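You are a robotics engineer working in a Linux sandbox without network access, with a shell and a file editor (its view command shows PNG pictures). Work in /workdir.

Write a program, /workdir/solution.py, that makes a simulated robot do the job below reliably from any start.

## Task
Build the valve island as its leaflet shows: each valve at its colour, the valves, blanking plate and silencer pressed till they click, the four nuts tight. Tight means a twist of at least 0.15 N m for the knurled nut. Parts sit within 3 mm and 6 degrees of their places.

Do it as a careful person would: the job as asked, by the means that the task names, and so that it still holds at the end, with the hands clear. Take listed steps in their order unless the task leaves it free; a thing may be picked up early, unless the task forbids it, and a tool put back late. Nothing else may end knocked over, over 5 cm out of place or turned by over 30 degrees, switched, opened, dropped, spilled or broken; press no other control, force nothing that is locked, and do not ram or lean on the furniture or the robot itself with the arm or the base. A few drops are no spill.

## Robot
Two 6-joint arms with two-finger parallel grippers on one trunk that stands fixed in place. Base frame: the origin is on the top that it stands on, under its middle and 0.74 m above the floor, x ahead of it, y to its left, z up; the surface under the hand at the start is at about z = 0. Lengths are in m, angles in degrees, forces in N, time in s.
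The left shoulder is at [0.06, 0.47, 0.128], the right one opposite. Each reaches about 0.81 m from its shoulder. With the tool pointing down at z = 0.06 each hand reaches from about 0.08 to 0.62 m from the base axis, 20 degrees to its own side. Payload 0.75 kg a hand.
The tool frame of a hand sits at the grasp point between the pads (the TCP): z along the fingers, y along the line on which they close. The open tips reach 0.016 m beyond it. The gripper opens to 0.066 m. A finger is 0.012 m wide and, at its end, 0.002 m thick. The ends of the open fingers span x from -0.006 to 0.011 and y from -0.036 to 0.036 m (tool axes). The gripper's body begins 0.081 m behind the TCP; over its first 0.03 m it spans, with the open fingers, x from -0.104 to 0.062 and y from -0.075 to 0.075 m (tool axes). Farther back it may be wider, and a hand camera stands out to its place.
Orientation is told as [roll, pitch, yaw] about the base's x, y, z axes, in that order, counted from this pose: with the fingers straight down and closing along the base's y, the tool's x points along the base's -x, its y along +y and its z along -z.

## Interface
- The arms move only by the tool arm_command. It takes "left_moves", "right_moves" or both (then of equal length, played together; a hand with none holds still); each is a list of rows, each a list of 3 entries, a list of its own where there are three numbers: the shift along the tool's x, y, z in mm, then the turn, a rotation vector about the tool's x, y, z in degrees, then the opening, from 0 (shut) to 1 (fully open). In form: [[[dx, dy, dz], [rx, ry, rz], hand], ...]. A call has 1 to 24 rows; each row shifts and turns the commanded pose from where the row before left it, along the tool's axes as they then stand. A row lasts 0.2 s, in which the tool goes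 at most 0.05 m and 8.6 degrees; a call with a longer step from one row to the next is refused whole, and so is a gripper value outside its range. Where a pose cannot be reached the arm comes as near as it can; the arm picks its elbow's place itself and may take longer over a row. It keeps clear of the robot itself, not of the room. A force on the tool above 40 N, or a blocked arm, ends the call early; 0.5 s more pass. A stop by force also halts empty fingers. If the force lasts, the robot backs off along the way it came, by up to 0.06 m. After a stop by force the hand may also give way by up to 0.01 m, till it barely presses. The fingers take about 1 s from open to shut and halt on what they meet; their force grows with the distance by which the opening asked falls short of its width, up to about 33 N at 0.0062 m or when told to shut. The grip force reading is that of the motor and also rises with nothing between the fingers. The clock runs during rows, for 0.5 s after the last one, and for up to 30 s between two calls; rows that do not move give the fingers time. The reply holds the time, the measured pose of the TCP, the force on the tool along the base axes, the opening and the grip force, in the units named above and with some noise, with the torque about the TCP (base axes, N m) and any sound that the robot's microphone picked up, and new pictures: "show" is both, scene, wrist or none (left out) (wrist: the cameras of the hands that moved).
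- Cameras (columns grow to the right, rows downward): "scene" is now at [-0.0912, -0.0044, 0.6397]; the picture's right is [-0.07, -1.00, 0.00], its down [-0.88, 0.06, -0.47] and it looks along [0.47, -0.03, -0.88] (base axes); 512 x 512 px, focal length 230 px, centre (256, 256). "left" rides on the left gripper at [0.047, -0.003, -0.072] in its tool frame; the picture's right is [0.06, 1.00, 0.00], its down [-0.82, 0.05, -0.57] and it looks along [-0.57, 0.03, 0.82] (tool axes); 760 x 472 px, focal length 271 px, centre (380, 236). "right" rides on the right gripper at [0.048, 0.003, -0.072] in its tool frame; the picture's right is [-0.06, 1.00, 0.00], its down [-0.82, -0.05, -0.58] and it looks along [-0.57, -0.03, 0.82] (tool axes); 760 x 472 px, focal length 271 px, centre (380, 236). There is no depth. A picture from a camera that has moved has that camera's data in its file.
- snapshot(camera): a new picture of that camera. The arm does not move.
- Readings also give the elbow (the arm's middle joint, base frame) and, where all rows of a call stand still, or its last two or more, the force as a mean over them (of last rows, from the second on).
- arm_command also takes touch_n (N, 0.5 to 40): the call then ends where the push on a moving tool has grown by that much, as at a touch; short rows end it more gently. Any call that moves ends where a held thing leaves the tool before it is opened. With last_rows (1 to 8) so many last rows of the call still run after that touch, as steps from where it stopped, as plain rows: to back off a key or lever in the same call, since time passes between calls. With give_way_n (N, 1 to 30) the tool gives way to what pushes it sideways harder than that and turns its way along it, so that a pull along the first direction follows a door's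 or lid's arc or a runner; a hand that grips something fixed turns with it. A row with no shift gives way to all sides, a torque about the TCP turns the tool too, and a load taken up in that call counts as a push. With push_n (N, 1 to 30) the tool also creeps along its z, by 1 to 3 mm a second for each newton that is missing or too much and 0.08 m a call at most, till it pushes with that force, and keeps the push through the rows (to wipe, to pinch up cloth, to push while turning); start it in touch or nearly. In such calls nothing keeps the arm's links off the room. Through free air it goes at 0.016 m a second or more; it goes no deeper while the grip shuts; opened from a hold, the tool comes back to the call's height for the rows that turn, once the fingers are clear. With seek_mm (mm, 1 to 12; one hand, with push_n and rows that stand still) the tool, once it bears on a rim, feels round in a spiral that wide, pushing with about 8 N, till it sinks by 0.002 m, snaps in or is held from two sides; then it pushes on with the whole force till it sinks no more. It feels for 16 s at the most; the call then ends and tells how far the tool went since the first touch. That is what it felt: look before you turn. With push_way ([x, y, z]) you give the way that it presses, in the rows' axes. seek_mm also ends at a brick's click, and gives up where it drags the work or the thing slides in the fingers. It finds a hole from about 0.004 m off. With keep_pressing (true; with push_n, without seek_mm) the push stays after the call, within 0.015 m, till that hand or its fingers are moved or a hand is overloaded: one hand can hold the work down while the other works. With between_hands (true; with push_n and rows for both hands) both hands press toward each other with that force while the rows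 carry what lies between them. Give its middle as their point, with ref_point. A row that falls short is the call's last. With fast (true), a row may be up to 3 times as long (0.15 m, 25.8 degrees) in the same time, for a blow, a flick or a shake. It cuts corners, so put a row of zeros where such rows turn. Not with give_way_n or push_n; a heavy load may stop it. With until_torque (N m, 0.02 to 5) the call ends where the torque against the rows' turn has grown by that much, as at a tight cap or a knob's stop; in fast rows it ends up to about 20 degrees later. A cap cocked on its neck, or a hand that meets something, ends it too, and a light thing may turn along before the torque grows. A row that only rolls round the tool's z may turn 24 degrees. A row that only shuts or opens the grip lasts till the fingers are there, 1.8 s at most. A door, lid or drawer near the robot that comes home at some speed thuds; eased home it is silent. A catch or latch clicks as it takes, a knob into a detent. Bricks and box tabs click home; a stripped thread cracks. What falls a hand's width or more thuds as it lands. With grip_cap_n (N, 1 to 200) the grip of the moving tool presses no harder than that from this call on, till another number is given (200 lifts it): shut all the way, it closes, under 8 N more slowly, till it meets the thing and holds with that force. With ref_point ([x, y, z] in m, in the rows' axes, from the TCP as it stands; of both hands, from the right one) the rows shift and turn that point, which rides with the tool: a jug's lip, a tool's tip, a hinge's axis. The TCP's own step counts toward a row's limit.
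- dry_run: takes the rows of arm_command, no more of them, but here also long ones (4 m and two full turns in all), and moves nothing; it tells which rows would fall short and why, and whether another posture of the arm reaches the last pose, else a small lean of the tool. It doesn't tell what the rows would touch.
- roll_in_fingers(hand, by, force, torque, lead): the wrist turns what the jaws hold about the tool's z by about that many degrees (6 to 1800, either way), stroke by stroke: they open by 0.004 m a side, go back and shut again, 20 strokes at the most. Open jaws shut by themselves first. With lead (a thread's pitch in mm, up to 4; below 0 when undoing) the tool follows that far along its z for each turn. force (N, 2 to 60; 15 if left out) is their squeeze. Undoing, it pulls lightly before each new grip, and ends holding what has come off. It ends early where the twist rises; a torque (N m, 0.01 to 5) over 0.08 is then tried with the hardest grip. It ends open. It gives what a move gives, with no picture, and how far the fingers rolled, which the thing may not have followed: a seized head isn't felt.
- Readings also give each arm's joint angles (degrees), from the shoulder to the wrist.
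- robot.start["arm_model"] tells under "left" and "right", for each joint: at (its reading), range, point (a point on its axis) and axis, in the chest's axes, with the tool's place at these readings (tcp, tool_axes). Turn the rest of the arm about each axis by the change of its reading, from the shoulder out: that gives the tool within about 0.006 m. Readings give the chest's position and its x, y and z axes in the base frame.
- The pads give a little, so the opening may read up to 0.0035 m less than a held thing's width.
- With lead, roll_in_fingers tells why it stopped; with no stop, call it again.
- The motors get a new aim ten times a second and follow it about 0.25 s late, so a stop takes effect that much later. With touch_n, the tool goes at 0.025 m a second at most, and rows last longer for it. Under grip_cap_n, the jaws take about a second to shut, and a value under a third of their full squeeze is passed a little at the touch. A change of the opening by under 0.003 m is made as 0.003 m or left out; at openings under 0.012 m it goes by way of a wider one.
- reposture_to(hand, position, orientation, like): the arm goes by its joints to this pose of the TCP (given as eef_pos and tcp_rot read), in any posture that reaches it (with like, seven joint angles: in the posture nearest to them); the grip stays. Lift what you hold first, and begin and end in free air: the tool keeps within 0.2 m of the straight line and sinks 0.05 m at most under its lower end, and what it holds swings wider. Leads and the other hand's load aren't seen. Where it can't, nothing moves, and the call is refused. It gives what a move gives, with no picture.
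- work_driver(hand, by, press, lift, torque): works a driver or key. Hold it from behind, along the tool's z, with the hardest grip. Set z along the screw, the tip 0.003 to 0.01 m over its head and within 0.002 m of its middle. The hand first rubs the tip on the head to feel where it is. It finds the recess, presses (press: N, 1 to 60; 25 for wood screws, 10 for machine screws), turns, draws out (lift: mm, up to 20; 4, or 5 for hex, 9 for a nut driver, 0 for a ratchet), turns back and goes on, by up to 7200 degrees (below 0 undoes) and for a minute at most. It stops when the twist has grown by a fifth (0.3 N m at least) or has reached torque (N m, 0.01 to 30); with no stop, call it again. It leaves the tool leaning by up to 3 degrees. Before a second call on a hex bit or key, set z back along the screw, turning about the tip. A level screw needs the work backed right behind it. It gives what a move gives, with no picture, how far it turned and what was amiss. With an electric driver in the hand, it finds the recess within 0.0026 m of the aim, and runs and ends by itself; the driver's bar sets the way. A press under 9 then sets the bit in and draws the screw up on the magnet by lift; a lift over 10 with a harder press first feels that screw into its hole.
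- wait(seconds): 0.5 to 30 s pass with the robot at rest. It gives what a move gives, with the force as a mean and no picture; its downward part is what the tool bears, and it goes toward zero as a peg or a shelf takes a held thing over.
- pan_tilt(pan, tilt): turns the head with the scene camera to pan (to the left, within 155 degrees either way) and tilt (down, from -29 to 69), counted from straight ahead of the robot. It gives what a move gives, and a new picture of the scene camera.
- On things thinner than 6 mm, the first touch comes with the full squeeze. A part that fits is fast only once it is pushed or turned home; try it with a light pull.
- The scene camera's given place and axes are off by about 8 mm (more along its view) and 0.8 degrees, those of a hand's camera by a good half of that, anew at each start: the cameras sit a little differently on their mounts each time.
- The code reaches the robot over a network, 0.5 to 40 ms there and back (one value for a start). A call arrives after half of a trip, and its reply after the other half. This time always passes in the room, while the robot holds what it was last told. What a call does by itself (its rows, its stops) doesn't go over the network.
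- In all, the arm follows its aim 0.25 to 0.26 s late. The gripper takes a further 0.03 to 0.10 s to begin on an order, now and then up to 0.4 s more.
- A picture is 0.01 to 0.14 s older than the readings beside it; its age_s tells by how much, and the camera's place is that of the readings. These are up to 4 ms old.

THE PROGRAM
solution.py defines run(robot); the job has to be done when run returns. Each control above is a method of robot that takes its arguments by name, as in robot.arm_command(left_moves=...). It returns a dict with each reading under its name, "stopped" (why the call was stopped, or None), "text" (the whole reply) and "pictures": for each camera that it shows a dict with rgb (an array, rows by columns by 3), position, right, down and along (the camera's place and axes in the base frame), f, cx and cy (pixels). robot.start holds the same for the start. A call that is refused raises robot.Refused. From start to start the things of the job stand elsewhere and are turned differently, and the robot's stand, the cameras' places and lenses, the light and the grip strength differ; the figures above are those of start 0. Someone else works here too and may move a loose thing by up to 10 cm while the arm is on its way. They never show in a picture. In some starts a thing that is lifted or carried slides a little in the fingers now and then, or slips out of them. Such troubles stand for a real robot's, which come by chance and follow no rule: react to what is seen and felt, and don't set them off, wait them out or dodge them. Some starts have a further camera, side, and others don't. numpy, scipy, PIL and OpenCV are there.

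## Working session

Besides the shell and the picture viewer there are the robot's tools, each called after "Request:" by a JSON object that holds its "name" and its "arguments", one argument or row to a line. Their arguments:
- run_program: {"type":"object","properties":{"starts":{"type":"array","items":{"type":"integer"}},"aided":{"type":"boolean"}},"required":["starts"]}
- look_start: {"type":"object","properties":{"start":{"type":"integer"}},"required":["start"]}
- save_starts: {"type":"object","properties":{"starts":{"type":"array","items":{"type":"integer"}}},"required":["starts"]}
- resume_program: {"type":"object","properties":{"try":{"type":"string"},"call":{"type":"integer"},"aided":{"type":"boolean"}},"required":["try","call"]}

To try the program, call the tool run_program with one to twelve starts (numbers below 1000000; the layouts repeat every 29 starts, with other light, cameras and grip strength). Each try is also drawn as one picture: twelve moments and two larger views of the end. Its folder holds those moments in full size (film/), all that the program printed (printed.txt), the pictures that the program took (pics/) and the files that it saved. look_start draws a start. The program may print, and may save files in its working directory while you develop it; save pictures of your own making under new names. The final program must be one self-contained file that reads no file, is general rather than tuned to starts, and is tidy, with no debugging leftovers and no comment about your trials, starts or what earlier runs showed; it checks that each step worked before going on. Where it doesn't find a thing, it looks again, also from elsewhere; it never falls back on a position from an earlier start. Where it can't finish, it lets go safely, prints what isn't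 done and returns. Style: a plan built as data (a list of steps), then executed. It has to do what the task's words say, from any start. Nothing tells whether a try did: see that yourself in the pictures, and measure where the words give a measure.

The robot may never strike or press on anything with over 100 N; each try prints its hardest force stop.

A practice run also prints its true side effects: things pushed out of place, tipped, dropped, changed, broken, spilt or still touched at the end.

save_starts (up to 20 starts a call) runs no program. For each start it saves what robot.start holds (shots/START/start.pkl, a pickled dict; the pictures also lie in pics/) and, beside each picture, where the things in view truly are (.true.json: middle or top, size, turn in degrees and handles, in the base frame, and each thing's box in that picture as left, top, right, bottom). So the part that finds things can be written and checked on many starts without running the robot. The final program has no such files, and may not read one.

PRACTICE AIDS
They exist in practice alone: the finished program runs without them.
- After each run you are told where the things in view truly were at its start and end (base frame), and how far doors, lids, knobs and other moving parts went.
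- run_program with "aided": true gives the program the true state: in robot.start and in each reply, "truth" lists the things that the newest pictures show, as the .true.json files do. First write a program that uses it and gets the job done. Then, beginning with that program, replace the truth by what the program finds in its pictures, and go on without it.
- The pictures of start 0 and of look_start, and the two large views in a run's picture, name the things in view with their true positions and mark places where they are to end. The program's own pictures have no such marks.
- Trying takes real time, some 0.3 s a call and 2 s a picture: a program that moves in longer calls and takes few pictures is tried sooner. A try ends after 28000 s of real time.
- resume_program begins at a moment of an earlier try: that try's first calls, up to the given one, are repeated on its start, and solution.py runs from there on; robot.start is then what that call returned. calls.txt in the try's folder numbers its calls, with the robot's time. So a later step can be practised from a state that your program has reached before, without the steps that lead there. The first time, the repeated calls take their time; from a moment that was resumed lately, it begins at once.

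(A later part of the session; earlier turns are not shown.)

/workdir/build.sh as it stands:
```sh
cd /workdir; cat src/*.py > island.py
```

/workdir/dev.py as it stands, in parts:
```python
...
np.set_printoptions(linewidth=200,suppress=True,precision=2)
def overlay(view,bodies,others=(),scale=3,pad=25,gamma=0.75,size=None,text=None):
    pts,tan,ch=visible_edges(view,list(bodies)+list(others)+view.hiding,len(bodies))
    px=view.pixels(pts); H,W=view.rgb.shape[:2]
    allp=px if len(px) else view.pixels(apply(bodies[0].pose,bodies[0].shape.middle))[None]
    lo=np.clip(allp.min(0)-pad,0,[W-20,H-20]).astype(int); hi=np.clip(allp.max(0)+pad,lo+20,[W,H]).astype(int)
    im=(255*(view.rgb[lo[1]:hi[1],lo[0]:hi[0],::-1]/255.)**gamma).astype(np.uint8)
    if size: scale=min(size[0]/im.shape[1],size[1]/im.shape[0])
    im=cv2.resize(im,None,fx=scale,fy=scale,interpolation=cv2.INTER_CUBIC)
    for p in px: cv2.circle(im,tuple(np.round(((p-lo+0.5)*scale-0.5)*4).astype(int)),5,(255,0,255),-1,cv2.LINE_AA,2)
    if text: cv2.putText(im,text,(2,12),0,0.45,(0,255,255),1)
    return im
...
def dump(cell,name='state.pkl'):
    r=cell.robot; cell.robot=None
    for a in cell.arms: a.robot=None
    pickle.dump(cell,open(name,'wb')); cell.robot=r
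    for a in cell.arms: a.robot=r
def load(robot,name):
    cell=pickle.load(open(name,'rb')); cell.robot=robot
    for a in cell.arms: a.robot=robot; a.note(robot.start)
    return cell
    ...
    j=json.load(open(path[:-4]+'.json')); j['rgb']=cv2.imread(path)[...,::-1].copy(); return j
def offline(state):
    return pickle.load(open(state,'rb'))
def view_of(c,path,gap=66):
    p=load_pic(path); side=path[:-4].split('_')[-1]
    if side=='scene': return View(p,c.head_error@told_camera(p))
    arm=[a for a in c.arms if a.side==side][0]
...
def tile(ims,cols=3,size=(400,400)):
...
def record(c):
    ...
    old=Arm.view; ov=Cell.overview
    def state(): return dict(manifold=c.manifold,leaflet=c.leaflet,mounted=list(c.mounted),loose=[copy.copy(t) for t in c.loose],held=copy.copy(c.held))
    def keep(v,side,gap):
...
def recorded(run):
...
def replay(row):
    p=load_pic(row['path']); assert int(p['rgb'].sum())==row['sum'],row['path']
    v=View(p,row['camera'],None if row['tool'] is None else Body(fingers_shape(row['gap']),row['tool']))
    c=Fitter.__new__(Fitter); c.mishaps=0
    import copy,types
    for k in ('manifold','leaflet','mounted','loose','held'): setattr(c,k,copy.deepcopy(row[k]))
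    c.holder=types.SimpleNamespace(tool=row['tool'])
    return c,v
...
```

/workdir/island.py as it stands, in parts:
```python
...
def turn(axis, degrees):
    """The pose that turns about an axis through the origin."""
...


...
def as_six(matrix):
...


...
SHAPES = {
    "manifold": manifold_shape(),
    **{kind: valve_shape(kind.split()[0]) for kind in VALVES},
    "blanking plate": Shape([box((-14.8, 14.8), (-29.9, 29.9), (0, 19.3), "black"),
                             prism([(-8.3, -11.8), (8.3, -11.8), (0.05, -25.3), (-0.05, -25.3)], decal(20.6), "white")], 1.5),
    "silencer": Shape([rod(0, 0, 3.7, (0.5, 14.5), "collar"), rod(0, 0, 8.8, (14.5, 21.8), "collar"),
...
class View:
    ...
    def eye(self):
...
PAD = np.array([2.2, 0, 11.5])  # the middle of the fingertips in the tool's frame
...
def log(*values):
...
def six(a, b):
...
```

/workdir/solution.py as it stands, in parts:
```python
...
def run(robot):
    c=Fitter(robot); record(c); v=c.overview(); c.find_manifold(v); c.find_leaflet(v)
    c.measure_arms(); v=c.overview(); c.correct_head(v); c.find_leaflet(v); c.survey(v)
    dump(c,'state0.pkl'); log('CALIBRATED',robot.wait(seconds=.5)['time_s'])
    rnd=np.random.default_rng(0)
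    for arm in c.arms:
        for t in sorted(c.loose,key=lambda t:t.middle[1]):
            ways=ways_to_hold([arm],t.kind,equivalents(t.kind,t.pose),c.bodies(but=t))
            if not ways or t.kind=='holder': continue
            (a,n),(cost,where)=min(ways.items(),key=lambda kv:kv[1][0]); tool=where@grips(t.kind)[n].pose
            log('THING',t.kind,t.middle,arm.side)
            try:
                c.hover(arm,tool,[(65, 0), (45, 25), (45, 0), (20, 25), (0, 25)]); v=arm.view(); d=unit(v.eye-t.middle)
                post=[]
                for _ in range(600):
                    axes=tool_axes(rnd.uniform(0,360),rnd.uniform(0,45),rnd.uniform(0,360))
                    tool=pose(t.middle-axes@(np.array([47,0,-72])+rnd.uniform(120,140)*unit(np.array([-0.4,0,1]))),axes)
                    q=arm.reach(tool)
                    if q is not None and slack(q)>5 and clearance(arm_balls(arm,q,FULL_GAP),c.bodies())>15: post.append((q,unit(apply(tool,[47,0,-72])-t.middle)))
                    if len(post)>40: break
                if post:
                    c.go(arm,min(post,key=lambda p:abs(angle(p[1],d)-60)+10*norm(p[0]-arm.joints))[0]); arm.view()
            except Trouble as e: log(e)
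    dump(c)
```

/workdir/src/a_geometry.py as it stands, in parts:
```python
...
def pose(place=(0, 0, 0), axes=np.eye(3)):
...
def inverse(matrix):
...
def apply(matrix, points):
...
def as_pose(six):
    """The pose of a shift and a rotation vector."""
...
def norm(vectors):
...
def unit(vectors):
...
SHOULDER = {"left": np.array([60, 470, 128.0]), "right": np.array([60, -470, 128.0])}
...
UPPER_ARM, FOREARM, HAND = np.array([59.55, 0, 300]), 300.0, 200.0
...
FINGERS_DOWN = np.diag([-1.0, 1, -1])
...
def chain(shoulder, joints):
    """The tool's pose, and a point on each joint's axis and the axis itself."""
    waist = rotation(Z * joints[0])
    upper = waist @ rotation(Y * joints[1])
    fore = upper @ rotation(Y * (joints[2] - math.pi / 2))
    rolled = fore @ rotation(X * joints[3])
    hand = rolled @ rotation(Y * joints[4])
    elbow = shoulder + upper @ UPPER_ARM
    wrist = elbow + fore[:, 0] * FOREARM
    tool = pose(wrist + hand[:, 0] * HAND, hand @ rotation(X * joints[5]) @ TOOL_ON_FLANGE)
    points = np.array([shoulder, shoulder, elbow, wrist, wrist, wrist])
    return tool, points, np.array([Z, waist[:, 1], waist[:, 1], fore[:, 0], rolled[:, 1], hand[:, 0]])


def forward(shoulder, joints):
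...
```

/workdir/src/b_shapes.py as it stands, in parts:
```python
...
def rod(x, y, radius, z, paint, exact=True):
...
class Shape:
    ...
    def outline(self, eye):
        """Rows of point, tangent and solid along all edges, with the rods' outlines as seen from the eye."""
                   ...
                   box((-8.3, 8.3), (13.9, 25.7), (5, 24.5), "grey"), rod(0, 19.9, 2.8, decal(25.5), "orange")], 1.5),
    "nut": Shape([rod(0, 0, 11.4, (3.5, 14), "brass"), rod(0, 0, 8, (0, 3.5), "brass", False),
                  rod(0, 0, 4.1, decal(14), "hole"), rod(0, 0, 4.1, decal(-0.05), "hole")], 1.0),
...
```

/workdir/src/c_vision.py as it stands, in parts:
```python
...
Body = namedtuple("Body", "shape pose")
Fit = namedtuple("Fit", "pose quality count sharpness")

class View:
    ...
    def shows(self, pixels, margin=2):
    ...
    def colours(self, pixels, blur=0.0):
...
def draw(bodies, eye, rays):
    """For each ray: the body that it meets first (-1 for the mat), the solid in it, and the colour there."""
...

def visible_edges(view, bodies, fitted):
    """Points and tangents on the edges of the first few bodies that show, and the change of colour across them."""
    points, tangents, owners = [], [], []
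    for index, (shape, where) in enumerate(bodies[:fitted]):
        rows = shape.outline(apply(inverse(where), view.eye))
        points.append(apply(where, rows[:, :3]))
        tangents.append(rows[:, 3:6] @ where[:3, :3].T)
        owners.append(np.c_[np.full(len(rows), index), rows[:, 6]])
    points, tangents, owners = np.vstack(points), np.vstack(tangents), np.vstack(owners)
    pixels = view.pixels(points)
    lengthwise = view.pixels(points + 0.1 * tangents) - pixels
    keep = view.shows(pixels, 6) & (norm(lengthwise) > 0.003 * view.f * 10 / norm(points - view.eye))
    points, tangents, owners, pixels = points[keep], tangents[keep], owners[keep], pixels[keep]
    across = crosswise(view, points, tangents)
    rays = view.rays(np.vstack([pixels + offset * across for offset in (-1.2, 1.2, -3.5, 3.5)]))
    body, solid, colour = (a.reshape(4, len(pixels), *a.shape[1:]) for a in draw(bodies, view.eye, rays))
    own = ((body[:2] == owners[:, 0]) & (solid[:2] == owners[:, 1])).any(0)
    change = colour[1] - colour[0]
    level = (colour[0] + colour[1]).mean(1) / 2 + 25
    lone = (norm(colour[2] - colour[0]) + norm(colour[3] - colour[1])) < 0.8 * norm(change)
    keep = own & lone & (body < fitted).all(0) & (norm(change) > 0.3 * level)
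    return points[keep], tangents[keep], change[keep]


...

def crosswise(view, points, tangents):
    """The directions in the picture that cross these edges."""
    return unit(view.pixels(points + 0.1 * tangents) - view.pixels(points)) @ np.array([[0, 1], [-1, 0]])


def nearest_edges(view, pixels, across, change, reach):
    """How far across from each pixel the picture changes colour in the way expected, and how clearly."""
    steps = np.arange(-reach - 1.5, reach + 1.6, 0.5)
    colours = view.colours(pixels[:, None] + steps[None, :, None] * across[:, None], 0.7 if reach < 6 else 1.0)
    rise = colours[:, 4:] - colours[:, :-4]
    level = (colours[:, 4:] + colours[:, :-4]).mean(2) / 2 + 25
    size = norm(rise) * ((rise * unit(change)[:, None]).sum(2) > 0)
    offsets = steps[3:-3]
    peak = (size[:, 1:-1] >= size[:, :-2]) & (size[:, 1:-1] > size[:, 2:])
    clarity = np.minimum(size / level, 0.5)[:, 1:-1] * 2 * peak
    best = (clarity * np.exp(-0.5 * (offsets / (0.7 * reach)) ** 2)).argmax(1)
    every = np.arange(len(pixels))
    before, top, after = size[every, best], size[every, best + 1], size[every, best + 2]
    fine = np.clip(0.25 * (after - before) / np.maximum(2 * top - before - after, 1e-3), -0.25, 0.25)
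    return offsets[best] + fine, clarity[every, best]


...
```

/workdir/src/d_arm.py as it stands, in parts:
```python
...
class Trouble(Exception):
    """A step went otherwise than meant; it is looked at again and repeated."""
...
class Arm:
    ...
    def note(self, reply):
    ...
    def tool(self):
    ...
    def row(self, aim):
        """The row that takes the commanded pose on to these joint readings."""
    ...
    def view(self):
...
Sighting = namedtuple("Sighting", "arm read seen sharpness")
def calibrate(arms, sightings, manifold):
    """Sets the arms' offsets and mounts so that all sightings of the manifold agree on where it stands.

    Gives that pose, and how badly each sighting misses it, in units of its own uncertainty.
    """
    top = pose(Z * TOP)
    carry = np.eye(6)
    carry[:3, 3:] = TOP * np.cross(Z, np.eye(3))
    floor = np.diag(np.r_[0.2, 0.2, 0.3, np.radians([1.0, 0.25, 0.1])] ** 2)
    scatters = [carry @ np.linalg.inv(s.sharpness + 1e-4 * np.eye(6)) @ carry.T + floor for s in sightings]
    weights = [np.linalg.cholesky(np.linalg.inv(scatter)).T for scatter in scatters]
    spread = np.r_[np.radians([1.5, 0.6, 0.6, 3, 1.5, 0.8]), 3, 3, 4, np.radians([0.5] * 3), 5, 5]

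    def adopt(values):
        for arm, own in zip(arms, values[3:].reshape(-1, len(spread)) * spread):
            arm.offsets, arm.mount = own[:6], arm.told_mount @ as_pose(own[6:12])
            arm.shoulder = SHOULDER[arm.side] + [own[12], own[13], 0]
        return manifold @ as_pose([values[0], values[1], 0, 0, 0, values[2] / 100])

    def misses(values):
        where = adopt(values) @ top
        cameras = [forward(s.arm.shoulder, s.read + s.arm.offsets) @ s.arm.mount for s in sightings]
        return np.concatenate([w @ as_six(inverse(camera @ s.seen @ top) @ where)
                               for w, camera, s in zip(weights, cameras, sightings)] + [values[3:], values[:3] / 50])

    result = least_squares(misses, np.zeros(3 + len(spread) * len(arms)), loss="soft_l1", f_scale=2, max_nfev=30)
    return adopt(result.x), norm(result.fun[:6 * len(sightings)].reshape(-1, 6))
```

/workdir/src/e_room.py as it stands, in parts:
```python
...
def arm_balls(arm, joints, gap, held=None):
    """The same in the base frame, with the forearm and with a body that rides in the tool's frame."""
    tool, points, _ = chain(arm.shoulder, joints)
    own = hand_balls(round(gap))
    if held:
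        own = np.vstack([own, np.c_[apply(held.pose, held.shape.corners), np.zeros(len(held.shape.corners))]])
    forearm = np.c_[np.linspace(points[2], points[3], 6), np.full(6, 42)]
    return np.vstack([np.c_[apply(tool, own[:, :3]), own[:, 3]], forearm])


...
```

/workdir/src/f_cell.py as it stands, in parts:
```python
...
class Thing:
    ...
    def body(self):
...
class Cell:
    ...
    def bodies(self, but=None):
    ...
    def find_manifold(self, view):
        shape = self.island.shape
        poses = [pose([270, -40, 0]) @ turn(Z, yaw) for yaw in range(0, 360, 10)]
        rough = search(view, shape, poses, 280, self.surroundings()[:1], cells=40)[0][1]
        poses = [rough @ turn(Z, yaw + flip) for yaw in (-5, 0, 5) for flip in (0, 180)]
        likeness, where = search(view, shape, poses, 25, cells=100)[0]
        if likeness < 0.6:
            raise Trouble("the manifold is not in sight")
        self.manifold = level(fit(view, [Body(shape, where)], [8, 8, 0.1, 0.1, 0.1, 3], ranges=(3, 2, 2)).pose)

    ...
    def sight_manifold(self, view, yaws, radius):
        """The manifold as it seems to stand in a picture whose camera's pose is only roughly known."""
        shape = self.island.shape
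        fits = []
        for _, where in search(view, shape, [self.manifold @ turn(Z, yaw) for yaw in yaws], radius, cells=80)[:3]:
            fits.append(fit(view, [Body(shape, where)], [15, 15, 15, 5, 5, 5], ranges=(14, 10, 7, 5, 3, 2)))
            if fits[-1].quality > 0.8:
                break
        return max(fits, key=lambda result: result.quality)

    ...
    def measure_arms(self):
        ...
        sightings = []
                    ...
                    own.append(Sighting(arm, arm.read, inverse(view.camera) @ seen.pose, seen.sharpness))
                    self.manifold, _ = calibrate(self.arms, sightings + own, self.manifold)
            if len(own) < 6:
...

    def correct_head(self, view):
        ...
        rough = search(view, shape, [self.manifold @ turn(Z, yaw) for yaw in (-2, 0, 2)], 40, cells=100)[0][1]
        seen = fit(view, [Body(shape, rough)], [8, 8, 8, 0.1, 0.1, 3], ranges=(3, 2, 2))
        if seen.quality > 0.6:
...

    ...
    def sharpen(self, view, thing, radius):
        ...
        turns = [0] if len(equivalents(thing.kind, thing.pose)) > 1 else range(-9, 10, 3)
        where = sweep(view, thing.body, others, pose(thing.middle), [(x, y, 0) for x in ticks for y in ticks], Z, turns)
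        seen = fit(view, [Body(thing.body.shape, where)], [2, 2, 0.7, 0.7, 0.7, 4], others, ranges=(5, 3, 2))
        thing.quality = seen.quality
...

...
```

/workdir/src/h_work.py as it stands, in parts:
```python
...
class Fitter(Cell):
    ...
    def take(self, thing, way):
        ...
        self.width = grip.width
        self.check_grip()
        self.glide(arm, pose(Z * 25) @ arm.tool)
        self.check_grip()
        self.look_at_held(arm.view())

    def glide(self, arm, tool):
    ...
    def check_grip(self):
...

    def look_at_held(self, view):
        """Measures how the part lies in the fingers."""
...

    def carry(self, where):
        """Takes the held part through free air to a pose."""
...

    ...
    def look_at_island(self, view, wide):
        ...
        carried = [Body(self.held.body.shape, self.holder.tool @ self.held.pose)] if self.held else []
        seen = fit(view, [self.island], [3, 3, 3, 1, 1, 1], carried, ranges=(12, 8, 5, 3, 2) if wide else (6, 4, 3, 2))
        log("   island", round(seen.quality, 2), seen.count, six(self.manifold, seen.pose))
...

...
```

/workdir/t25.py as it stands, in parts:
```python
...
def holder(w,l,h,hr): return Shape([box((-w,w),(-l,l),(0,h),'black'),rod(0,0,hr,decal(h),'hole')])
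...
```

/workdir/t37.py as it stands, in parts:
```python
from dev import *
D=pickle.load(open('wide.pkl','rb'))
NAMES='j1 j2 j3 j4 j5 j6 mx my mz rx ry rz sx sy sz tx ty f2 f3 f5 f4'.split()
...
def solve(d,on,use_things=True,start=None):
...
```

```bash
cd /workdir && cat runs/025_start23/out.txt | grep -v identify | cut -c1-330; grep -h misses runs/028_*/out.txt | cut -c1-200
```

```text
gauge left [-69.  19.  71.  -0.  82.  -4.] 0.87 259
gauge left [ -69.   30.   66.  -19.   60. -148.] 0.97 395
gauge left [ -68.   38.   36.   -2.  108. -140.] 1.0 199
gauge left [-79.  12.  92.  16.  55. -83.] 0.97 324
gauge left [-58.  -1. 112. -25.  42. -77.] 0.99 193
gauge left [-66.  49.  22.  -7. 112.   2.] 0.97 242
gauge left [-73.  -9. 115.   8.  43.  40.] 0.91 299
gauge left [-48.  32.  62. -34.  91. 149.] 0.97 313
gauge left [-77.  44.  26.   6. 107. 160.] 0.97 313
gauge left [-80.  16.  84.  12.  57. 169.] 0.98 286
gauge right [53.  4. 93. 15. 87. -6.] 1.0 369
gauge right [  54.   11.   85.   17.   86. -163.] 0.97 235
gauge right [  86.  -23.  129.  -20.   65. -140.] 0.98 173
gauge right [ 76.  42.  35. -10. 117. -78.] 0.97 334
gauge right [ 60. -30. 130.   9.  54. -31.] 0.98 296
gauge right [ 83.   8.  92. -17.  81.  80.] 0.9 336
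gauge right [ 59.  20.  67.  11. 100. 107.] 0.96 275
gauge right [110. -20. 128. -35.  79. 132.] 0.85 295
gauge right [ 63. -12. 118.   7.  57. 136.] 0.95 218
gauge right [ 83.  40.  45. -19. 110. 161.] 0.9 275
misses [2.6 1.5 2.  1.9 3.1 1.7 2.1 1.4 2.2 1.6 1.  3.6 1.8 3.8 2.  1.3 3.  1.6 1.7 2.2] [(array([ 0.28,  0.38,  0.51, -0.11, -1.33, -0.24]), array([ 51. ,  -5.3, -73.3])), (array([-1.76, -0.52, -0.  ,  6.71, -1.05,  0.15]), array([ 48.7,  -0.7, -72.1]))]
cpu 29.576497478
shoulders [array([ 59.16, 472.68, 128.  ]), array([  60.84, -472.68,  128.  ])] manifold [208.9  -92.61   0.  ] -103.17780671772691
misses [1.8 2.  1.4 3.5 1.  1.3 2.2 1.7 1.  1.8 2.6 1.1 1.1 2.5 1.1 2.5 2.7 0.8 2.8 2.9] [(array([ 0.65, -0.21,  0.3 , -2.34, -0.19, -0.  ]), array([ 44.7,  -4.6, -65.7])), (array([ 1.44,  0.16, -0.2 
misses [2.2 1.7 1.4 2.  2.6 2.6 1.2 1.8 1.9 1.4 2.4 2.7 1.8 3.4 3.1 1.5 1.7 1.3 0.9] [(array([ 1.  ,  0.06, -0.01, -1.76,  2.05,  0.46]), array([ 44.9,  -4.4, -76.2])), (array([ 2.32,  0.35, -0.28, -6
misses [2.3 1.6 1.3 1.6 3.7 1.6 1.4 2.  1.1 1.7 1.2 2.8 2.2 1.8 1.6 2.1 1.6 2.3 1.  2.2] [(array([ 1.1 ,  0.23, -0.12, -2.05,  0.44, -2.07]), array([ 47.9,  -0.1, -73.5])), (array([ 1.01,  0.38, -0.5 
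```

```bash
cd /workdir && grep -n "shoulder\|SHOULDER\|0 \* Z" src/*.py dev.py | cut -c1-170
```

```text
src/a_geometry.py:77:SHOULDER = {"left": np.array([60, 470, 128.0]), "right": np.array([60, -470, 128.0])}
src/a_geometry.py:85:def chain(shoulder, joints):
src/a_geometry.py:92:    elbow = shoulder + upper @ UPPER_ARM
src/a_geometry.py:95:    points = np.array([shoulder, shoulder, elbow, wrist, wrist, wrist])
src/a_geometry.py:99:def forward(shoulder, joints):
src/a_geometry.py:100:    return chain(shoulder, joints)[0]
src/a_geometry.py:103:def backward(shoulder, tools):
src/a_geometry.py:105:    wrist = tools[..., :3, 3] - HAND * tools[..., :3, 2] - shoulder
src/d_arm.py:13:    out = norm(chain(0 * Z, joints)[1][3, :2]) / 100 - 4
src/d_arm.py:23:        self.shoulder, self.offsets, self.opening = SHOULDER[side], np.zeros(6), FULL_GAP
src/d_arm.py:35:        fine = backward(SHOULDER[self.side], pose(reading("eef_pos") * 1000, axes))
src/d_arm.py:46:        return forward(self.shoulder, self.joints)
src/d_arm.py:50:        joints = backward(self.shoulder, tool)
src/d_arm.py:54:        """These joint angles with the tool higher: straight up if it can be, else by the shoulder alone."""
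src/d_arm.py:55:        tool = forward(self.shoulder, joints)
src/d_arm.py:57:        tipped = joints - np.eye(6)[1] * height / max(norm(tool[:3, 3] - self.shoulder), 250)
src/d_arm.py:62:        tool = forward(SHOULDER[self.side], aim)
src/d_arm.py:84:        step = as_six(inverse(forward(self.shoulder, self.aim)) @ forward(self.shoulder, aim))
src/d_arm.py:117:        joints = backward(self.shoulder, goal)
src/d_arm.py:149:    tools = [forward(0 * Z, start + (end - start) * share) for share in np.linspace(0, 1, 9)]
src/d_arm.py:174:            arm.shoulder = SHOULDER[arm.side] + [own[12], own[13], 0]
src/d_arm.py:179:        cameras = [forward(s.arm.shoulder, s.read + s.arm.offsets) @ s.arm.mount for s in sightings]
src/e_room.py:26:    tool, points, _ = chain(arm.shoulder, joints)
src/e_room.py:58:        inner = backward(arm.shoulder, pose(arm.shoulder + out @ [280, 0, height - 128], out @ FINGERS_DOWN))
src/f_cell.py:28:        self.arms = [Arm(robot, side) for side in SHOULDER]
src/f_cell.py:61:        home = arm.reach(pose(SHOULDER[arm.side] + [230, 0, 140], FINGERS_DOWN))
src/g_grips.py:52:    room = np.minimum(slack(backward(arm.shoulder, tools)), slack(backward(arm.shoulder, pose(Z * lift) @ tools)))
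src/g_grips.py:59:    joints = [backward(arm.shoulder, tool @ pose(-Z * back)) for back in (0, 15, 35)]
dev.py:38:    read=backward(SHOULDER[side],told_camera(p)@inverse(arm.told_mount))
dev.py:39:    tool=forward(arm.shoulder,read+arm.offsets)
dev.py:55:    tool,pts,ax=chain(arm.shoulder,arm.joints if q is None else q)
```

```bash
cd /workdir && python - <<'EOF'
def sub(p,*pairs):
    s=open(p).read()
    for a,b in pairs:
        assert a in s,(p,a); s=s.replace(a,b)
    open(p,'w').write(s)
sub('src/a_geometry.py',
('SHOULDER = {"left": np.array([60, 470, 128.0]), "right": np.array([60, -470, 128.0])}','SHOULDER = {"left": pose([60, 470, 128]), "right": pose([60, -470, 128])}'),
('''    elbow = shoulder + upper @ UPPER_ARM''','''    elbow = upper @ UPPER_ARM'''),
('''    points = np.array([shoulder, shoulder, elbow, wrist, wrist, wrist])
    return tool, points, np.array([Z, waist[:, 1], waist[:, 1], fore[:, 0], rolled[:, 1], hand[:, 0]])''','''    return shoulder @ tool, apply(shoulder, elbow), apply(shoulder, wrist)'''),
('''"""The tool's pose, and a point on each joint's axis and the axis itself."""''','''"""The tool's pose, and the places of the elbow and the wrist."""'''),
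('''    wrist = tools[..., :3, 3] - HAND * tools[..., :3, 2] - shoulder''','''    tools = inverse(shoulder) @ tools
    wrist = tools[..., :3, 3] - HAND * tools[..., :3, 2]'''))
sub('src/d_arm.py',
('norm(chain(0 * Z, joints)[1][3, :2])','norm(chain(pose(), joints)[2][:2])'),
('norm(tool[:3, 3] - self.shoulder)','norm((tool - self.shoulder)[:3, 3])'),
('forward(0 * Z, start','forward(pose(), start'),
('''            arm.shoulder = SHOULDER[arm.side] + [own[12], own[13], 0]''','''            arm.shoulder = SHOULDER[arm.side] @ as_pose(np.r_[own[12:], 0])'''),
('''np.r_[np.radians([1.5, 0.6, 0.6, 3, 1.5, 0.8]), 3, 3, 4, np.radians([0.5] * 3), 5, 5]''','''np.r_[np.radians([1.5, 0.3, 0.3, 4, 1.5, 2.5]), 3, 3, 4, np.radians([0.5] * 3), 1.5, 1.5, 1.5, 0.006, 0.006]'''),
('''"""Sets the arms' offsets and mounts so''','''"""Sets the arms' offsets, mounts and shoulders so'''))
sub('src/e_room.py',
('tool, points, _ = chain(arm.shoulder, joints)','tool, elbow, wrist = chain(arm.shoulder, joints)'),
('np.linspace(points[2], points[3], 6)','np.linspace(elbow, wrist, 6)'),
('pose(arm.shoulder + out @ [280, 0, height - 128], out @ FINGERS_DOWN)','arm.shoulder @ pose(out @ [280, 0, height - 128], out @ FINGERS_DOWN)'))
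sub('src/f_cell.py',('pose(SHOULDER[arm.side] + [230, 0, 140], FINGERS_DOWN)','arm.shoulder @ pose([230, 0, 140], FINGERS_DOWN)'))
sub('dev.py',("    for a in cell.arms: a.robot=robot; a.note(robot.start)","    for a in cell.arms:\n        if a.shoulder.ndim==1: a.shoulder=pose(a.shoulder)\n        a.robot=robot; a.note(robot.start)"),
("def offline(state):\n    return pickle.load(open(state,'rb'))","def offline(state):\n    c=pickle.load(open(state,'rb'))\n    for a in c.arms:\n        if a.shoulder.ndim==1: a.shoulder=pose(a.shoulder)\n    return c"))
open('sub.py','w').write('''def sub(p,*pairs):
    s=open(p).read()
    for a,b in pairs:
        assert s.count(a)>=1,(p,a); s=s.replace(a,b)
    open(p,'w').write(s)
''')
EOF
sh build.sh; cat > t38.py <<'EOF'
from dev import *
import types,inspect
D=pickle.load(open('wide.pkl','rb'))
src=inspect.getsource(I.calibrate)
def variant(sz,tilt,j23):
    ns=dict(vars(I)); exec(src.replace('1.5, 0.006, 0.006]',f'{sz}, {tilt}, {tilt}]').replace('1.5, 0.3, 0.3',f'1.5, {j23}, {j23}'),ns); return ns['calibrate']
for run,d in D.items():
    for v in ((.01,.0001,.6),(1.5,.006,.3),(.01,.006,.3),(.01,.006,.1),(1.5,.003,.3)):
        arms={s:types.SimpleNamespace(side=s,told_mount=d['mount'][s]) for s in SHOULDER}
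        S=[Sighting(arms[s],r,seen,sharp) for k,s,r,seen,sharp in d['S'] if k==0]
        M,miss=variant(*v)(list(arms.values()),S,d['T'][0]); zs=[]
        for k in range(1,len(d['T'])):
            A=np.zeros((3,3)); b=np.zeros(3); m=SHAPES[d['K'][k]].middle
            for kk,s,r,seen,_ in d['S']:
                if kk==k:
                    cam=forward(arms[s].shoulder,r+arms[s].offsets)@arms[s].mount; u=unit(apply(cam@seen,m)-cam[:3,3]); P=np.eye(3)-np.outer(u,u); A+=P; b+=P@cam[:3,3]
            zs.append(np.linalg.solve(A,b)[2]-apply(d['T'][k],m)[2])
        print(run,v,'miss',np.sqrt((miss**2).mean()).round(2),'z rms',np.sqrt(np.mean(np.square(zs))).round(2),np.abs(zs).max().round(1),[np.r_[np.degrees(a.offsets[1:3]),six(SHOULDER[a.side],a.shoulder)[:5]].round(1).tolist() for a in arms.values()])
EOF
python t38.py; sed -i 's/^        for t in sorted(c.loose,key=lambda t:t.middle\[1\]):/        for t in sorted(c.loose,key=lambda t:t.middle[1]):/' solution.py
```

```text
028_start31 (0.01, 0.0001, 0.6) miss 2.02 z rms 0.89 1.5 [[-0.2, 0.3, 0.1, -1.0, 0.0, 0.0, -0.0], [0.2, -0.2, -0.1, 1.0, -0.0, -0.0, 0.0]]
028_start31 (1.5, 0.006, 0.3) miss 1.88 z rms 0.68 1.4 [[-0.0, 0.3, 0.1, -1.0, 0.5, -0.0, -0.2], [-0.2, -0.2, -0.1, 1.0, 0.2, -0.2, 0.4]]
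028_start31 (0.01, 0.006, 0.3) miss 1.89 z rms 0.68 1.4 [[-0.0, 0.3, 0.1, -1.0, 0.0, -0.0, -0.2], [-0.2, -0.2, -0.1, 1.0, 0.0, -0.2, 0.3]]
028_start31 (0.01, 0.006, 0.1) miss 1.95 z rms 0.61 1.2 [[0.0, 0.2, 0.1, -0.9, 0.0, -0.0, -0.2], [-0.1, -0.1, -0.1, 0.9, 0.0, -0.1, 0.2]]
028_start31 (1.5, 0.003, 0.3) miss 1.92 z rms 0.75 1.6 [[-0.1, 0.3, 0.1, -1.0, 0.8, 0.0, -0.1], [-0.1, -0.2, -0.1, 1.0, 0.0, -0.1, 0.2]]
028_start42 (0.01, 0.0001, 0.6) miss 1.88 z rms 0.5 0.9 [[0.2, -0.1, 0.1, -0.4, 0.0, 0.0, -0.0], [0.4, -0.5, -0.1, 0.4, -0.0, 0.0, 0.0]]
028_start42 (1.5, 0.006, 0.3) miss 1.76 z rms 0.44 1.0 [[0.2, -0.1, 0.1, -0.4, -0.1, 0.1, -0.3], [0.0, -0.5, -0.1, 0.4, -1.3, -0.1, 0.2]]
028_start42 (0.01, 0.006, 0.3) miss 1.78 z rms 0.5 1.0 [[0.2, -0.1, 0.1, -0.4, -0.0, 0.1, -0.3], [0.1, -0.5, -0.1, 0.4, -0.0, -0.1, 0.3]]
028_start42 (0.01, 0.006, 0.1) miss 1.84 z rms 0.53 1.2 [[0.0, -0.0, 0.1, -0.4, -0.0, 0.2, -0.2], [0.0, -0.4, -0.1, 0.4, -0.0, -0.1, 0.3]]
028_start42 (1.5, 0.003, 0.3) miss 1.78 z rms 0.41 0.8 [[0.2, -0.1, 0.1, -0.4, 0.3, 0.1, -0.1], [0.1, -0.5, -0.1, 0.4, -1.6, -0.0, 0.1]]
028_start34 (0.01, 0.0001, 0.6) miss 2.08 z rms 0.48 0.8 [[0.1, -0.0, 0.2, -1.1, -0.0, 0.0, -0.0], [0.4, -0.3, -0.2, 1.1, -0.0, -0.0, -0.0]]
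028_start34 (1.5, 0.006, 0.3) miss 2.04 z rms 0.78 1.1 [[0.0, -0.0, 0.2, -1.2, -0.5, 0.0, -0.1], [0.2, -0.3, -0.2, 1.2, -0.0, -0.2, -0.1]]
028_start34 (0.01, 0.006, 0.3) miss 2.04 z rms 0.76 1.1 [[0.1, -0.0, 0.2, -1.2, -0.0, 0.1, -0.1], [0.2, -0.3, -0.2, 1.2, -0.0, -0.2, -0.1]]
028_start34 (0.01, 0.006, 0.1) miss 2.09 z rms 0.74 1.0 [[0.0, -0.0, 0.2, -1.2, -0.0, 0.1, -0.1], [0.0, -0.2, -0.2, 1.2, 0.0, -0.3, -0.1]]
028_start34 (1.5, 0.003, 0.3) miss 2.05 z rms 0.58 0.9 [[0.0, -0.0, 0.2, -1.1, -0.4, 0.0, -0.1], [0.2, -0.3, -0.2, 1.1, -0.3, -0.1, -0.0]]
```

Request:
{"name": "run_program", "arguments": {
  "starts": [23,36],
  "aided": true
}}

```text
start 23: the program ran to its end; ended at 336 s after 144 calls; force stops 0; side effects: none; picture: runs/029_start23/film.png
truly, at the start (base frame, m): valve manifold middle [0.204, -0.091, 0.025], turned -103.0 degrees; solenoid coil middle [0.393, -0.16, 0.014], turned 45.0 degrees; solenoid coil middle [0.29, -0.352, 0.014], turned -27.0 degrees; solenoid coil middle [0.333, -0.277, 0.014], turned 70.0 degrees; solenoid coil middle [0.054, -0.176, 0.014], turned 89.0 degrees; red valve middle [0.295, 0.29, 0.036], turned -83.0 degrees; knurled nut middle [0.344, 0.137, 0.007], turned -50.0 degrees; green valve middle [0.338, 0.044, 0.036], turned -105.0 degrees; knurled nut middle [0.377, 0.194, 0.007], turned 81.0 degrees; yellow valve middle [0.087, 0.231, 0.015], turned 129.0 degrees; knurled nut middle [0.497, 0.267, 0.007], turned 114.0 degrees; blue valve middle [0.197, 0.258, 0.015], turned -166.0 degrees; knurled nut middle [0.296, 0.403, 0.007], turned 147.0 degrees; silencer middle [0.417, -0.486, 0.009], turned 167.0 degrees; blanking plate middle [0.462, -0.318, 0.01], turned -22.0 degrees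; valve island leaflet middle [0.627, -0.026, 0.133], turned -87.0 degrees
truly, at the end (base frame, m): valve manifold middle [0.204, -0.091, 0.025], turned -103.0 degrees; solenoid coil middle [0.393, -0.16, 0.014], turned 45.0 degrees; solenoid coil middle [0.054, -0.176, 0.014], turned 89.0 degrees; red valve middle [0.295, 0.29, 0.036], turned -83.0 degrees; knurled nut middle [0.344, 0.137, 0.007], turned -50.0 degrees; green valve middle [0.338, 0.044, 0.036], turned -105.0 degrees; knurled nut middle [0.377, 0.194, 0.007], turned 81.0 degrees; yellow valve middle [0.087, 0.231, 0.015], turned 129.0 degrees; knurled nut middle [0.497, 0.267, 0.007], turned 114.0 degrees; blue valve middle [0.197, 0.258, 0.015], turned -166.0 degrees; knurled nut middle [0.296, 0.403, 0.007], turned 147.0 degrees; silencer middle [0.417, -0.486, 0.009], turned 167.0 degrees; blanking plate middle [0.462, -0.318, 0.01], turned -22.0 degrees

start 36: the program ran to its end; ended at 356 s after 144 calls; force stops 0; side effects: none; picture: runs/029_start36/film.png
truly, at the start (base frame, m): valve manifold middle [0.3, -0.118, 0.025], turned -86.0 degrees; solenoid coil middle [0.162, -0.151, 0.014], turned -62.0 degrees; solenoid coil middle [0.417, -0.137, 0.014], turned 5.0 degrees; solenoid coil middle [0.205, -0.461, 0.014], turned 37.0 degrees; solenoid coil middle [0.426, -0.505, 0.014], turned 90.0 degrees; red valve middle [0.363, 0.307, 0.015], turned -94.0 degrees; knurled nut middle [0.45, 0.219, 0.007], turned 160.0 degrees; green valve middle [0.137, 0.093, 0.015], turned -51.0 degrees; knurled nut middle [0.377, 0.191, 0.007], turned -112.0 degrees; yellow valve middle [0.096, 0.189, 0.015], turned 50.0 degrees; knurled nut middle [0.484,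 0.317, 0.007], turned -112.0 degrees; blue valve middle [0.291, 0.162, 0.015], turned 124.0 degrees; knurled nut middle [0.367, 0.465, 0.007], turned -67.0 degrees; silencer middle [0.32, -0.415, 0.009], turned -121.0 degrees; blanking plate middle [0.202, -0.33, 0.01], turned 83.0 degrees; valve island leaflet middle [0.587, -0.127, 0.133], turned -79.0 degrees
truly, at the end (base frame, m): valve manifold middle [0.3, -0.118, 0.025], turned -86.0 degrees; solenoid coil middle [0.162, -0.151, 0.014], turned -62.0 degrees; solenoid coil middle [0.417, -0.137, 0.014], turned 5.0 degrees; solenoid coil middle [0.205, -0.461, 0.014], turned 37.0 degrees; solenoid coil middle [0.426, -0.505, 0.014], turned 90.0 degrees; red valve middle [0.363, 0.307, 0.015], turned -94.0 degrees; knurled nut middle [0.45, 0.219, 0.007], turned 160.0 degrees; green valve middle [0.137, 0.093, 0.015], turned -51.0 degrees; knurled nut middle [0.377, 0.191, 0.007], turned -112.0 degrees; yellow valve middle [0.096, 0.189, 0.015], turned 50.0 degrees; knurled nut middle [0.484, 0.317, 0.007], turned -112.0 degrees; blue valve middle [0.291, 0.162, 0.015], turned 124.0 degrees; knurled nut middle [0.367, 0.465, 0.007], turned -67.0 degrees; blanking plate middle [0.202, -0.33, 0.01], turned 83.0 degrees; push fittings carton middle [0.687, 0.275, 0.025], turned -93.0 degrees; valve island leaflet middle [0.587, -0.127, 0.133], turned -79.0 degrees
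```

```bash
cd /workdir && cp wide.pkl wide0.pkl && python t36.py 029_start23 029_start36 > /tmp/o.txt; awk '{print $2,$3}' /tmp/o.txt | wc -l; grep -v "0\.[6-9].*0\.[6-9]" /tmp/o.txt; python t38.py; grep -h "^misses" runs/029*/out.txt | cut -c1-120
```

```text
38
029_start23 (0.01, 0.0001, 0.6) miss 2.18 z rms 2.48 5.3 [[0.4, 0.5, -0.1, 2.5, 0.0, 0.0, -0.0], [-0.5, -0.0, 0.1, -2.5, 0.0, 0.0, -0.0]]
029_start23 (1.5, 0.006, 0.3) miss 1.94 z rms 1.09 2.2 [[0.4, 0.6, -0.1, 2.6, 1.6, 0.3, -0.5], [-0.2, -0.1, 0.1, -2.6, -0.2, 0.3, -0.0]]
029_start23 (0.01, 0.006, 0.3) miss 1.97 z rms 1.07 2.1 [[0.3, 0.5, -0.1, 2.7, 0.0, 0.2, -0.6], [-0.2, -0.1, 0.1, -2.7, -0.0, 0.2, -0.0]]
029_start23 (0.01, 0.006, 0.1) miss 2.05 z rms 0.94 1.9 [[0.1, 0.5, -0.1, 2.6, 0.0, 0.5, -0.5], [-0.1, -0.1, 0.1, -2.6, -0.0, 0.4, -0.1]]
029_start23 (1.5, 0.003, 0.3) miss 1.96 z rms 1.57 3.0 [[0.5, 0.6, -0.1, 2.6, 2.2, 0.2, -0.2], [-0.3, -0.1, 0.1, -2.6, -0.1, 0.2, -0.0]]
029_start36 (0.01, 0.0001, 0.6) miss 1.85 z rms 0.98 2.2 [[0.5, -0.2, 0.1, -2.4, 0.0, 0.0, -0.0], [0.5, -0.6, -0.1, 2.4, -0.0, -0.0, 0.0]]
029_start36 (1.5, 0.006, 0.3) miss 1.76 z rms 0.49 1.0 [[0.3, -0.2, 0.1, -2.6, 0.8, 0.2, -0.1], [0.1, -0.6, -0.1, 2.6, -1.0, -0.2, 0.1]]
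029_start36 (0.01, 0.006, 0.3) miss 1.79 z rms 0.44 0.9 [[0.3, -0.2, 0.1, -2.6, 0.0, 0.2, -0.1], [0.1, -0.6, -0.1, 2.6, -0.0, -0.2, 0.2]]
029_start36 (0.01, 0.006, 0.1) miss 1.88 z rms 0.36 0.8 [[0.0, -0.1, 0.1, -2.5, 0.0, 0.4, -0.1], [0.0, -0.5, -0.1, 2.5, -0.0, -0.3, 0.2]]
029_start36 (1.5, 0.003, 0.3) miss 1.77 z rms 0.67 1.4 [[0.4, -0.2, 0.1, -2.5, 0.9, 0.1, -0.0], [0.2, -0.6, -0.1, 2.5, -1.2, -0.1, 0.0]]
misses [2.3 0.9 1.8 1.1 1.8 0.8 1.5 1.2 2.5 2.  1.1 3.3 1.8 5.3 2.  1.8 1.2 1.5 1.3 2.1] [(array([ 0.17,  0.35,  0.57, -
misses [2.9 2.1 1.8 1.4 2.  2.3 1.8 2.3 1.4 2.2 2.8 1.5 1.9 2.1 3.8 1.8] [(array([-0.27,  0.16, -0.13,  3.58,  1.53,  4.
```

```bash
cd /workdir && python - <<'EOF'
from sub import sub
sub('src/d_arm.py',
('np.radians([1.5, 0.3, 0.3, 4, 1.5, 2.5]), 3, 3, 4, np.radians([0.5] * 3), 1.5, 1.5, 1.5, 0.006, 0.006]','np.radians([1.5, 0.12, 0.4, 4, 1.5, 2.5]), 3, 3, 4, np.radians([0.5] * 3), 1.5, 3, 0.3, 0.007, 0.007]'))
s=open('src/c_vision.py').read()
a=s.index('def visible_edges('); b=s.index('def crosswise(')
new='''def visible_edges(view, body, others, faint=False):
    """The body's edges that show: points, tangents, and the change of colour to expect across them."""
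    shape, where = body
    rows = shape.outline(apply(inverse(where), view.eye))
    pixels = view.pixels(apply(where, rows[:, :3]))
    lengthwise = view.pixels(apply(where, rows[:, :3] + rows[:, 3:6])) - pixels
    keep = view.shows(pixels, 6) & (norm(lengthwise) > 0.3 * view.f / norm(apply(where, rows[:, :3]) - view.eye))
    rows, pixels = rows[keep], pixels[keep]
    across = crosswise(view, where, Edges(rows[:, :3], rows[:, 3:6], None))
    rays = view.rays(np.vstack([pixels + offset * across for offset in (-1.2, 1.2, -3.5, 3.5)]))
    met, solid, colour = (a.reshape(4, len(pixels), *a.shape[1:]) for a in draw([body, *others, *view.hiding], view.eye, rays))
    change = colour[1] - colour[0]
    keep = ((met[:2] == 0) & (solid[:2] == rows[:, 6])).any(0) & (met < 1).all(0)
    if not faint:
        keep &= norm(change) > 0.3 * ((colour[0] + colour[1]).mean(1) / 2 + 25)
        keep &= norm(colour[2] - colour[0]) + norm(colour[3] - colour[1]) < 0.8 * norm(change)
    return Edges(rows[keep, :3], rows[keep, 3:6], change[keep])


def trace(view, body):
    """The body's edges just where this picture shows them, so that the least slip tells in a later one."""
    edges = visible_edges(view, body, [], faint=True)
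    edges = edges._replace(change=0 * edges.change)
    if not len(edges.points):
        return edges
    points, across = apply(body.pose, edges.points), crosswise(view, body.pose, edges)
    pixels, depths = view.pixels(points), (points - view.eye) @ view.camera[:3, 2:3]
    offsets, strength = nearest_edges(view, pixels, across, edges.change, 2)
    points = apply(inverse(body.pose), view.eye + depths * view.rays(pixels + offsets[:, None] * across))
    return Edges(*(column[strength > 0.2] for column in edges._replace(points=points)))


def fit(view, body, looseness, ranges, others=(), axes=np.eye(3), traced=None):
    """Moves the body till its edges, or the traced ones, lie on the picture's; ranges: how far off to look for them.

    looseness: how far it may be off along and about the axes, in mm and degrees.
    The result holds the pose, the share of edge points that were found, their number, and
    the matrix that weighs an error of that pose in its own frame.
    """
    frame = pose(apply(body.pose, body.shape.middle), axes)
    prior = np.diag(1 / np.r_[looseness[:3], np.radians(looseness[3:])] ** 2)
    six, where = np.zeros(6), body.pose
    for reach in ranges:
        edges = traced or visible_edges(view, Body(body.shape, where), others)
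        if len(edges.points) < 12:
            return Fit(body.pose, 0.0, 0, np.zeros((6, 6)))
        pixels, across = view.pixels(apply(where, edges.points)), crosswise(view, where, edges)
        offsets, strength = nearest_edges(view, pixels, across, edges.change, reach)
        targets, points = pixels + offsets[:, None] * across, apply(inverse(frame) @ body.pose, edges.points)

        def misses(values):
            return ((view.pixels(apply(frame @ as_pose(values), points)) - targets) * across).sum(1)

        for width in np.array([1.0, 0.5, 0.25, 0.2]) * reach:
            miss = misses(six)
            slopes = np.array([(misses(six + nudge) - miss) * 1e4 for nudge in np.eye(6) * 1e-4]).T
            weights = strength / (1 + (miss / width) ** 2) ** 2
            normal = slopes.T @ (slopes * weights[:, None])
            six = six - np.linalg.solve(normal + prior, slopes.T @ (weights * miss) + prior @ six)
        where = frame @ as_pose(six) @ inverse(frame) @ body.pose
    found = (np.abs(misses(six)) < 1.0) & (strength > (0.12 if traced else 0.25))
    carry = np.array([as_six(inverse(frame) @ where @ as_pose(nudge) @ inverse(where) @ frame) * 1e4
                      for nudge in np.eye(6) * 1e-4]).T
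    return Fit(where, found.mean(), int(found.sum()), carry.T @ normal @ carry)


def sweep(view, where, edges, frame, shifts, axis, turns):
    """The pose, after one of these shifts and turns in the frame, at which the edges lie best on the picture's."""
    edges = Edges(*(column[::2] for column in edges))
    if len(edges.points) < 6:
        return where
    across = 1.5 * crosswise(view, where, edges)
    turned = np.array([frame @ turn(axis, degrees) @ inverse(frame) @ where for degrees in turns])
    shifts = np.asarray(shifts) @ frame[:3, :3].T
    pixels = view.pixels(np.array([apply(each, edges.points) for each in turned])[:, None] + shifts[:, None])
    before, after = (view.colours((pixels + side * across).reshape(-1, len(across), 2), 1.2) for side in (-1, 1))
    rise = after - before
    clarity = np.minimum(norm(rise) / ((before + after).mean(2) / 2 + 25), 0.5) * ((rise * edges.change).sum(2) >= 0)
    best_turn, best_shift = divmod(clarity.sum(1).argmax(), len(shifts))
    return pose(shifts[best_shift]) @ turned[best_turn]


'''
s=s[:a]+new+s[b:]
open('src/c_vision.py','w').write(s)
sub('src/c_vision.py',
('''def crosswise(view, points, tangents):
    """The directions in the picture that cross these edges."""
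    return unit(view.pixels(points + 0.1 * tangents) - view.pixels(points)) @ np.array([[0, 1], [-1, 0]])''',
'''def crosswise(view, where, edges):
    """The directions in the picture that cross the edges of a body in that pose."""
    here, ahead = (view.pixels(apply(where, edges.points + share * edges.tangents)) for share in (0, 0.1))
    return unit(ahead - here) @ np.array([[0, 1], [-1, 0]])'''),
('((rise * unit(change)[:, None]).sum(2) > 0)','((rise * change[:, None]).sum(2) >= 0)'),
('''Fit = namedtuple(''','''Edges = namedtuple("Edges", "points tangents change")  # in a body's own frame
Fit = namedtuple('''))
sub('src/f_cell.py',
('fit(view, [Body(shape, where)], [8, 8, 0.1, 0.1, 0.1, 3], ranges=(3, 2, 2))','fit(view, Body(shape, where), [8, 8, 0.1, 0.1, 0.1, 3], (3, 2, 2))'),
('fit(view, [Body(shape, where)], [15, 15, 15, 5, 5, 5], ranges=(14, 10, 7, 5, 3, 2))','fit(view, Body(shape, where), [15, 15, 15, 5, 5, 5], (14, 10, 7, 5, 3, 2))'),
('fit(view, [Body(shape, rough)], [8, 8, 8, 0.1, 0.1, 3], ranges=(3, 2, 2))','fit(view, Body(shape, rough), [8, 8, 8, 0.1, 0.1, 3], (3, 2, 2))'),
('''        where = sweep(view, thing.body, others, pose(thing.middle), [(x, y, 0) for x in ticks for y in ticks], Z, turns)
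        seen = fit(view, [Body(thing.body.shape, where)], [2, 2, 0.7, 0.7, 0.7, 4], others, ranges=(5, 3, 2))''',
'''        edges = visible_edges(view, thing.body, others)
        where = sweep(view, thing.pose, edges, pose(thing.middle), [(x, y, 0) for x in ticks for y in ticks], Z, turns)
        seen = fit(view, Body(thing.body.shape, where), [2, 2, 0.5, 0.5, 0.5, 4], (5, 3, 2), others)'''))
s=open('src/h_work.py').read()
a=s.index('    def look_at_held('); b=s.index('    def carry(')
s=s[:a]+'''    def learn_held(self, view):
        """Measures how the part lies in the fingers while it still rests on the table."""
        tool, held = self.holder.tool, self.held
        shape, where = held.body.shape, tool @ held.pose
        edges, shifts = visible_edges(view, Body(shape, where), []), np.outer(np.arange(-5, 5.1, 0.5), tool[:3, 1])
        where = sweep(view, where, edges, pose(apply(tool, PAD)), shifts, Z, [0] if held.kind == "nut" else range(-8, 9, 2))
        seen = fit(view, Body(shape, where), [1.5, 1.5, 0.4, 0.7, 0.7, 2], (5, 3, 2), self.bodies())
        log("   gripped", round(seen.quality, 2), seen.count, six(tool @ held.pose, seen.pose))
        if seen.quality < 0.35:
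            raise Trouble(f"the {held.kind} can't be made out in the fingers")
        held.pose, self.traced = inverse(tool) @ seen.pose, trace(view, Body(shape, seen.pose))

    def look_at_held(self, view):
        """Follows the part if it has slid in the fingers."""
        tool, held = self.holder.tool, self.held
        shape, where, ticks = held.body.shape, tool @ held.pose, np.arange(-10, 10.1)
        seen = fit(view, Body(shape, where), [1, 0.3, 1, 0.5, 1.5, 0.5], (3, 2), axes=tool[:3, :3], traced=self.traced)
        if seen.quality < 0.8:
            where = sweep(view, where, self.traced, tool @ pose(PAD), [(x, 0, z) for x in ticks for z in ticks], Y, range(-24, 25, 3))
            slid = fit(view, Body(shape, where), [1.5, 0.5, 1.5, 0.7, 3, 0.7], (4, 3, 2), axes=tool[:3, :3], traced=self.traced)
            log("   slid?", round(seen.quality, 2), round(slid.quality, 2), six(tool @ held.pose, slid.pose))
            if slid.quality > seen.quality + 0.1:
                seen = slid
        log("   held", round(seen.quality, 2), seen.count, six(tool @ held.pose, seen.pose))
        if seen.quality < 0.45:
            raise Trouble(f"the {held.kind} can't be made out in the fingers")
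        held.pose = inverse(tool) @ seen.pose

'''+s[b:]
open('src/h_work.py','w').write(s)
sub('src/h_work.py',
('''        self.check_grip()
        self.glide(arm, pose(Z * 25) @ arm.tool)
        self.check_grip()
        self.look_at_held(arm.view())''','''        self.check_grip()
        self.learn_held(arm.view())
        self.glide(arm, pose(Z * 25) @ arm.tool)
        self.check_grip()'''),
('fit(view, [self.island], [3, 3, 3, 1, 1, 1], carried, ranges=(12, 8, 5, 3, 2) if wide else (6, 4, 3, 2))','fit(view, self.island, [3, 3, 3, 1, 1, 1], (12, 8, 5, 3, 2) if wide else (6, 4, 3, 2), carried)'))
sub('dev.py',('''    pts,tan,ch=visible_edges(view,list(bodies)+list(others)+view.hiding,len(bodies))''','''    pts=np.vstack([apply(b.pose,(traced or visible_edges(view,b,[o for o in list(bodies)+list(others) if o is not b])).points) for b in bodies])'''),
('size=None,text=None):','size=None,text=None,traced=None):'),
("held=copy.copy(c.held))","held=copy.copy(c.held),traced=getattr(c,'traced',None))"),
("    c.holder=types.SimpleNamespace(tool=row['tool'])","    c.holder=types.SimpleNamespace(tool=row['tool']); c.traced=row.get('traced')"))
sub('src/b_shapes.py',('rod(0, 0, 11.4, (3.5, 14), "brass")','rod(0, 0, 11.25, (3.5, 13.9), "brass")'))
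EOF
sh build.sh; cat > t32.py <<'EOF'
from dev import *
I.log=print
rows=recorded('runs/026_start23')
ims=[]
for seq in ((2,3,4),(8,9,10,11),(14,15,16)):
    for i in seq:
        c,v=replay(rows[i])
        if i==seq[0]: c.learn_held(v)
        else: c.held,c.traced=held,tr; c.look_at_held(v)
        held,tr=c.held,c.traced
        b=Body(c.held.body.shape,rows[i]['tool']@c.held.pose)
        ims.append(overlay(v,[b],pad=25,size=(330,400),text=str(i),traced=tr))
cv2.imwrite('v/a.png',tile(ims,5,(330,400)))
EOF
python t32.py
```

```text
   gripped 0.66 118 [-0.44 -0.01 -0.34 -0.26 -0.21 -0.17]
   held 0.91 226 [-0.02 -0.04 -0.04  0.    0.02  0.02]
   held 0.89 221 [-0.01  0.01 -0.02  0.02  0.01  0.02]
   gripped 0.73 104 [-0.37 -0.24 -0.03 -0.2   0.02 -0.36]
   slid? 0.75 0.74 [ 0.01 -0.01 -0.02  0.24 -0.02  0.05]
   held 0.75 135 [ 0.01 -0.04 -0.    0.07 -0.01  0.03]
   slid? 0.73 0.75 [ 0.02 -0.01  0.03 -0.   -0.02  0.11]
   held 0.73 133 [ 0.01 -0.02  0.02 -0.09 -0.02  0.07]
   slid? 0.76 0.78 [-0.    0.16  0.07  0.67  0.05 -0.01]
   held 0.76 137 [-0.01  0.05  0.07  0.11  0.02 -0.08]
   gripped 0.46 47 [-0.07  0.24 -0.13  0.17  0.02  0.  ]
   held 0.9 95 [ 0.   -0.1  -0.17  0.24  0.    0.  ]
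   held 0.92 98 [ 0.   -0.14 -0.23 -0.07  0.02  0.  ]
```

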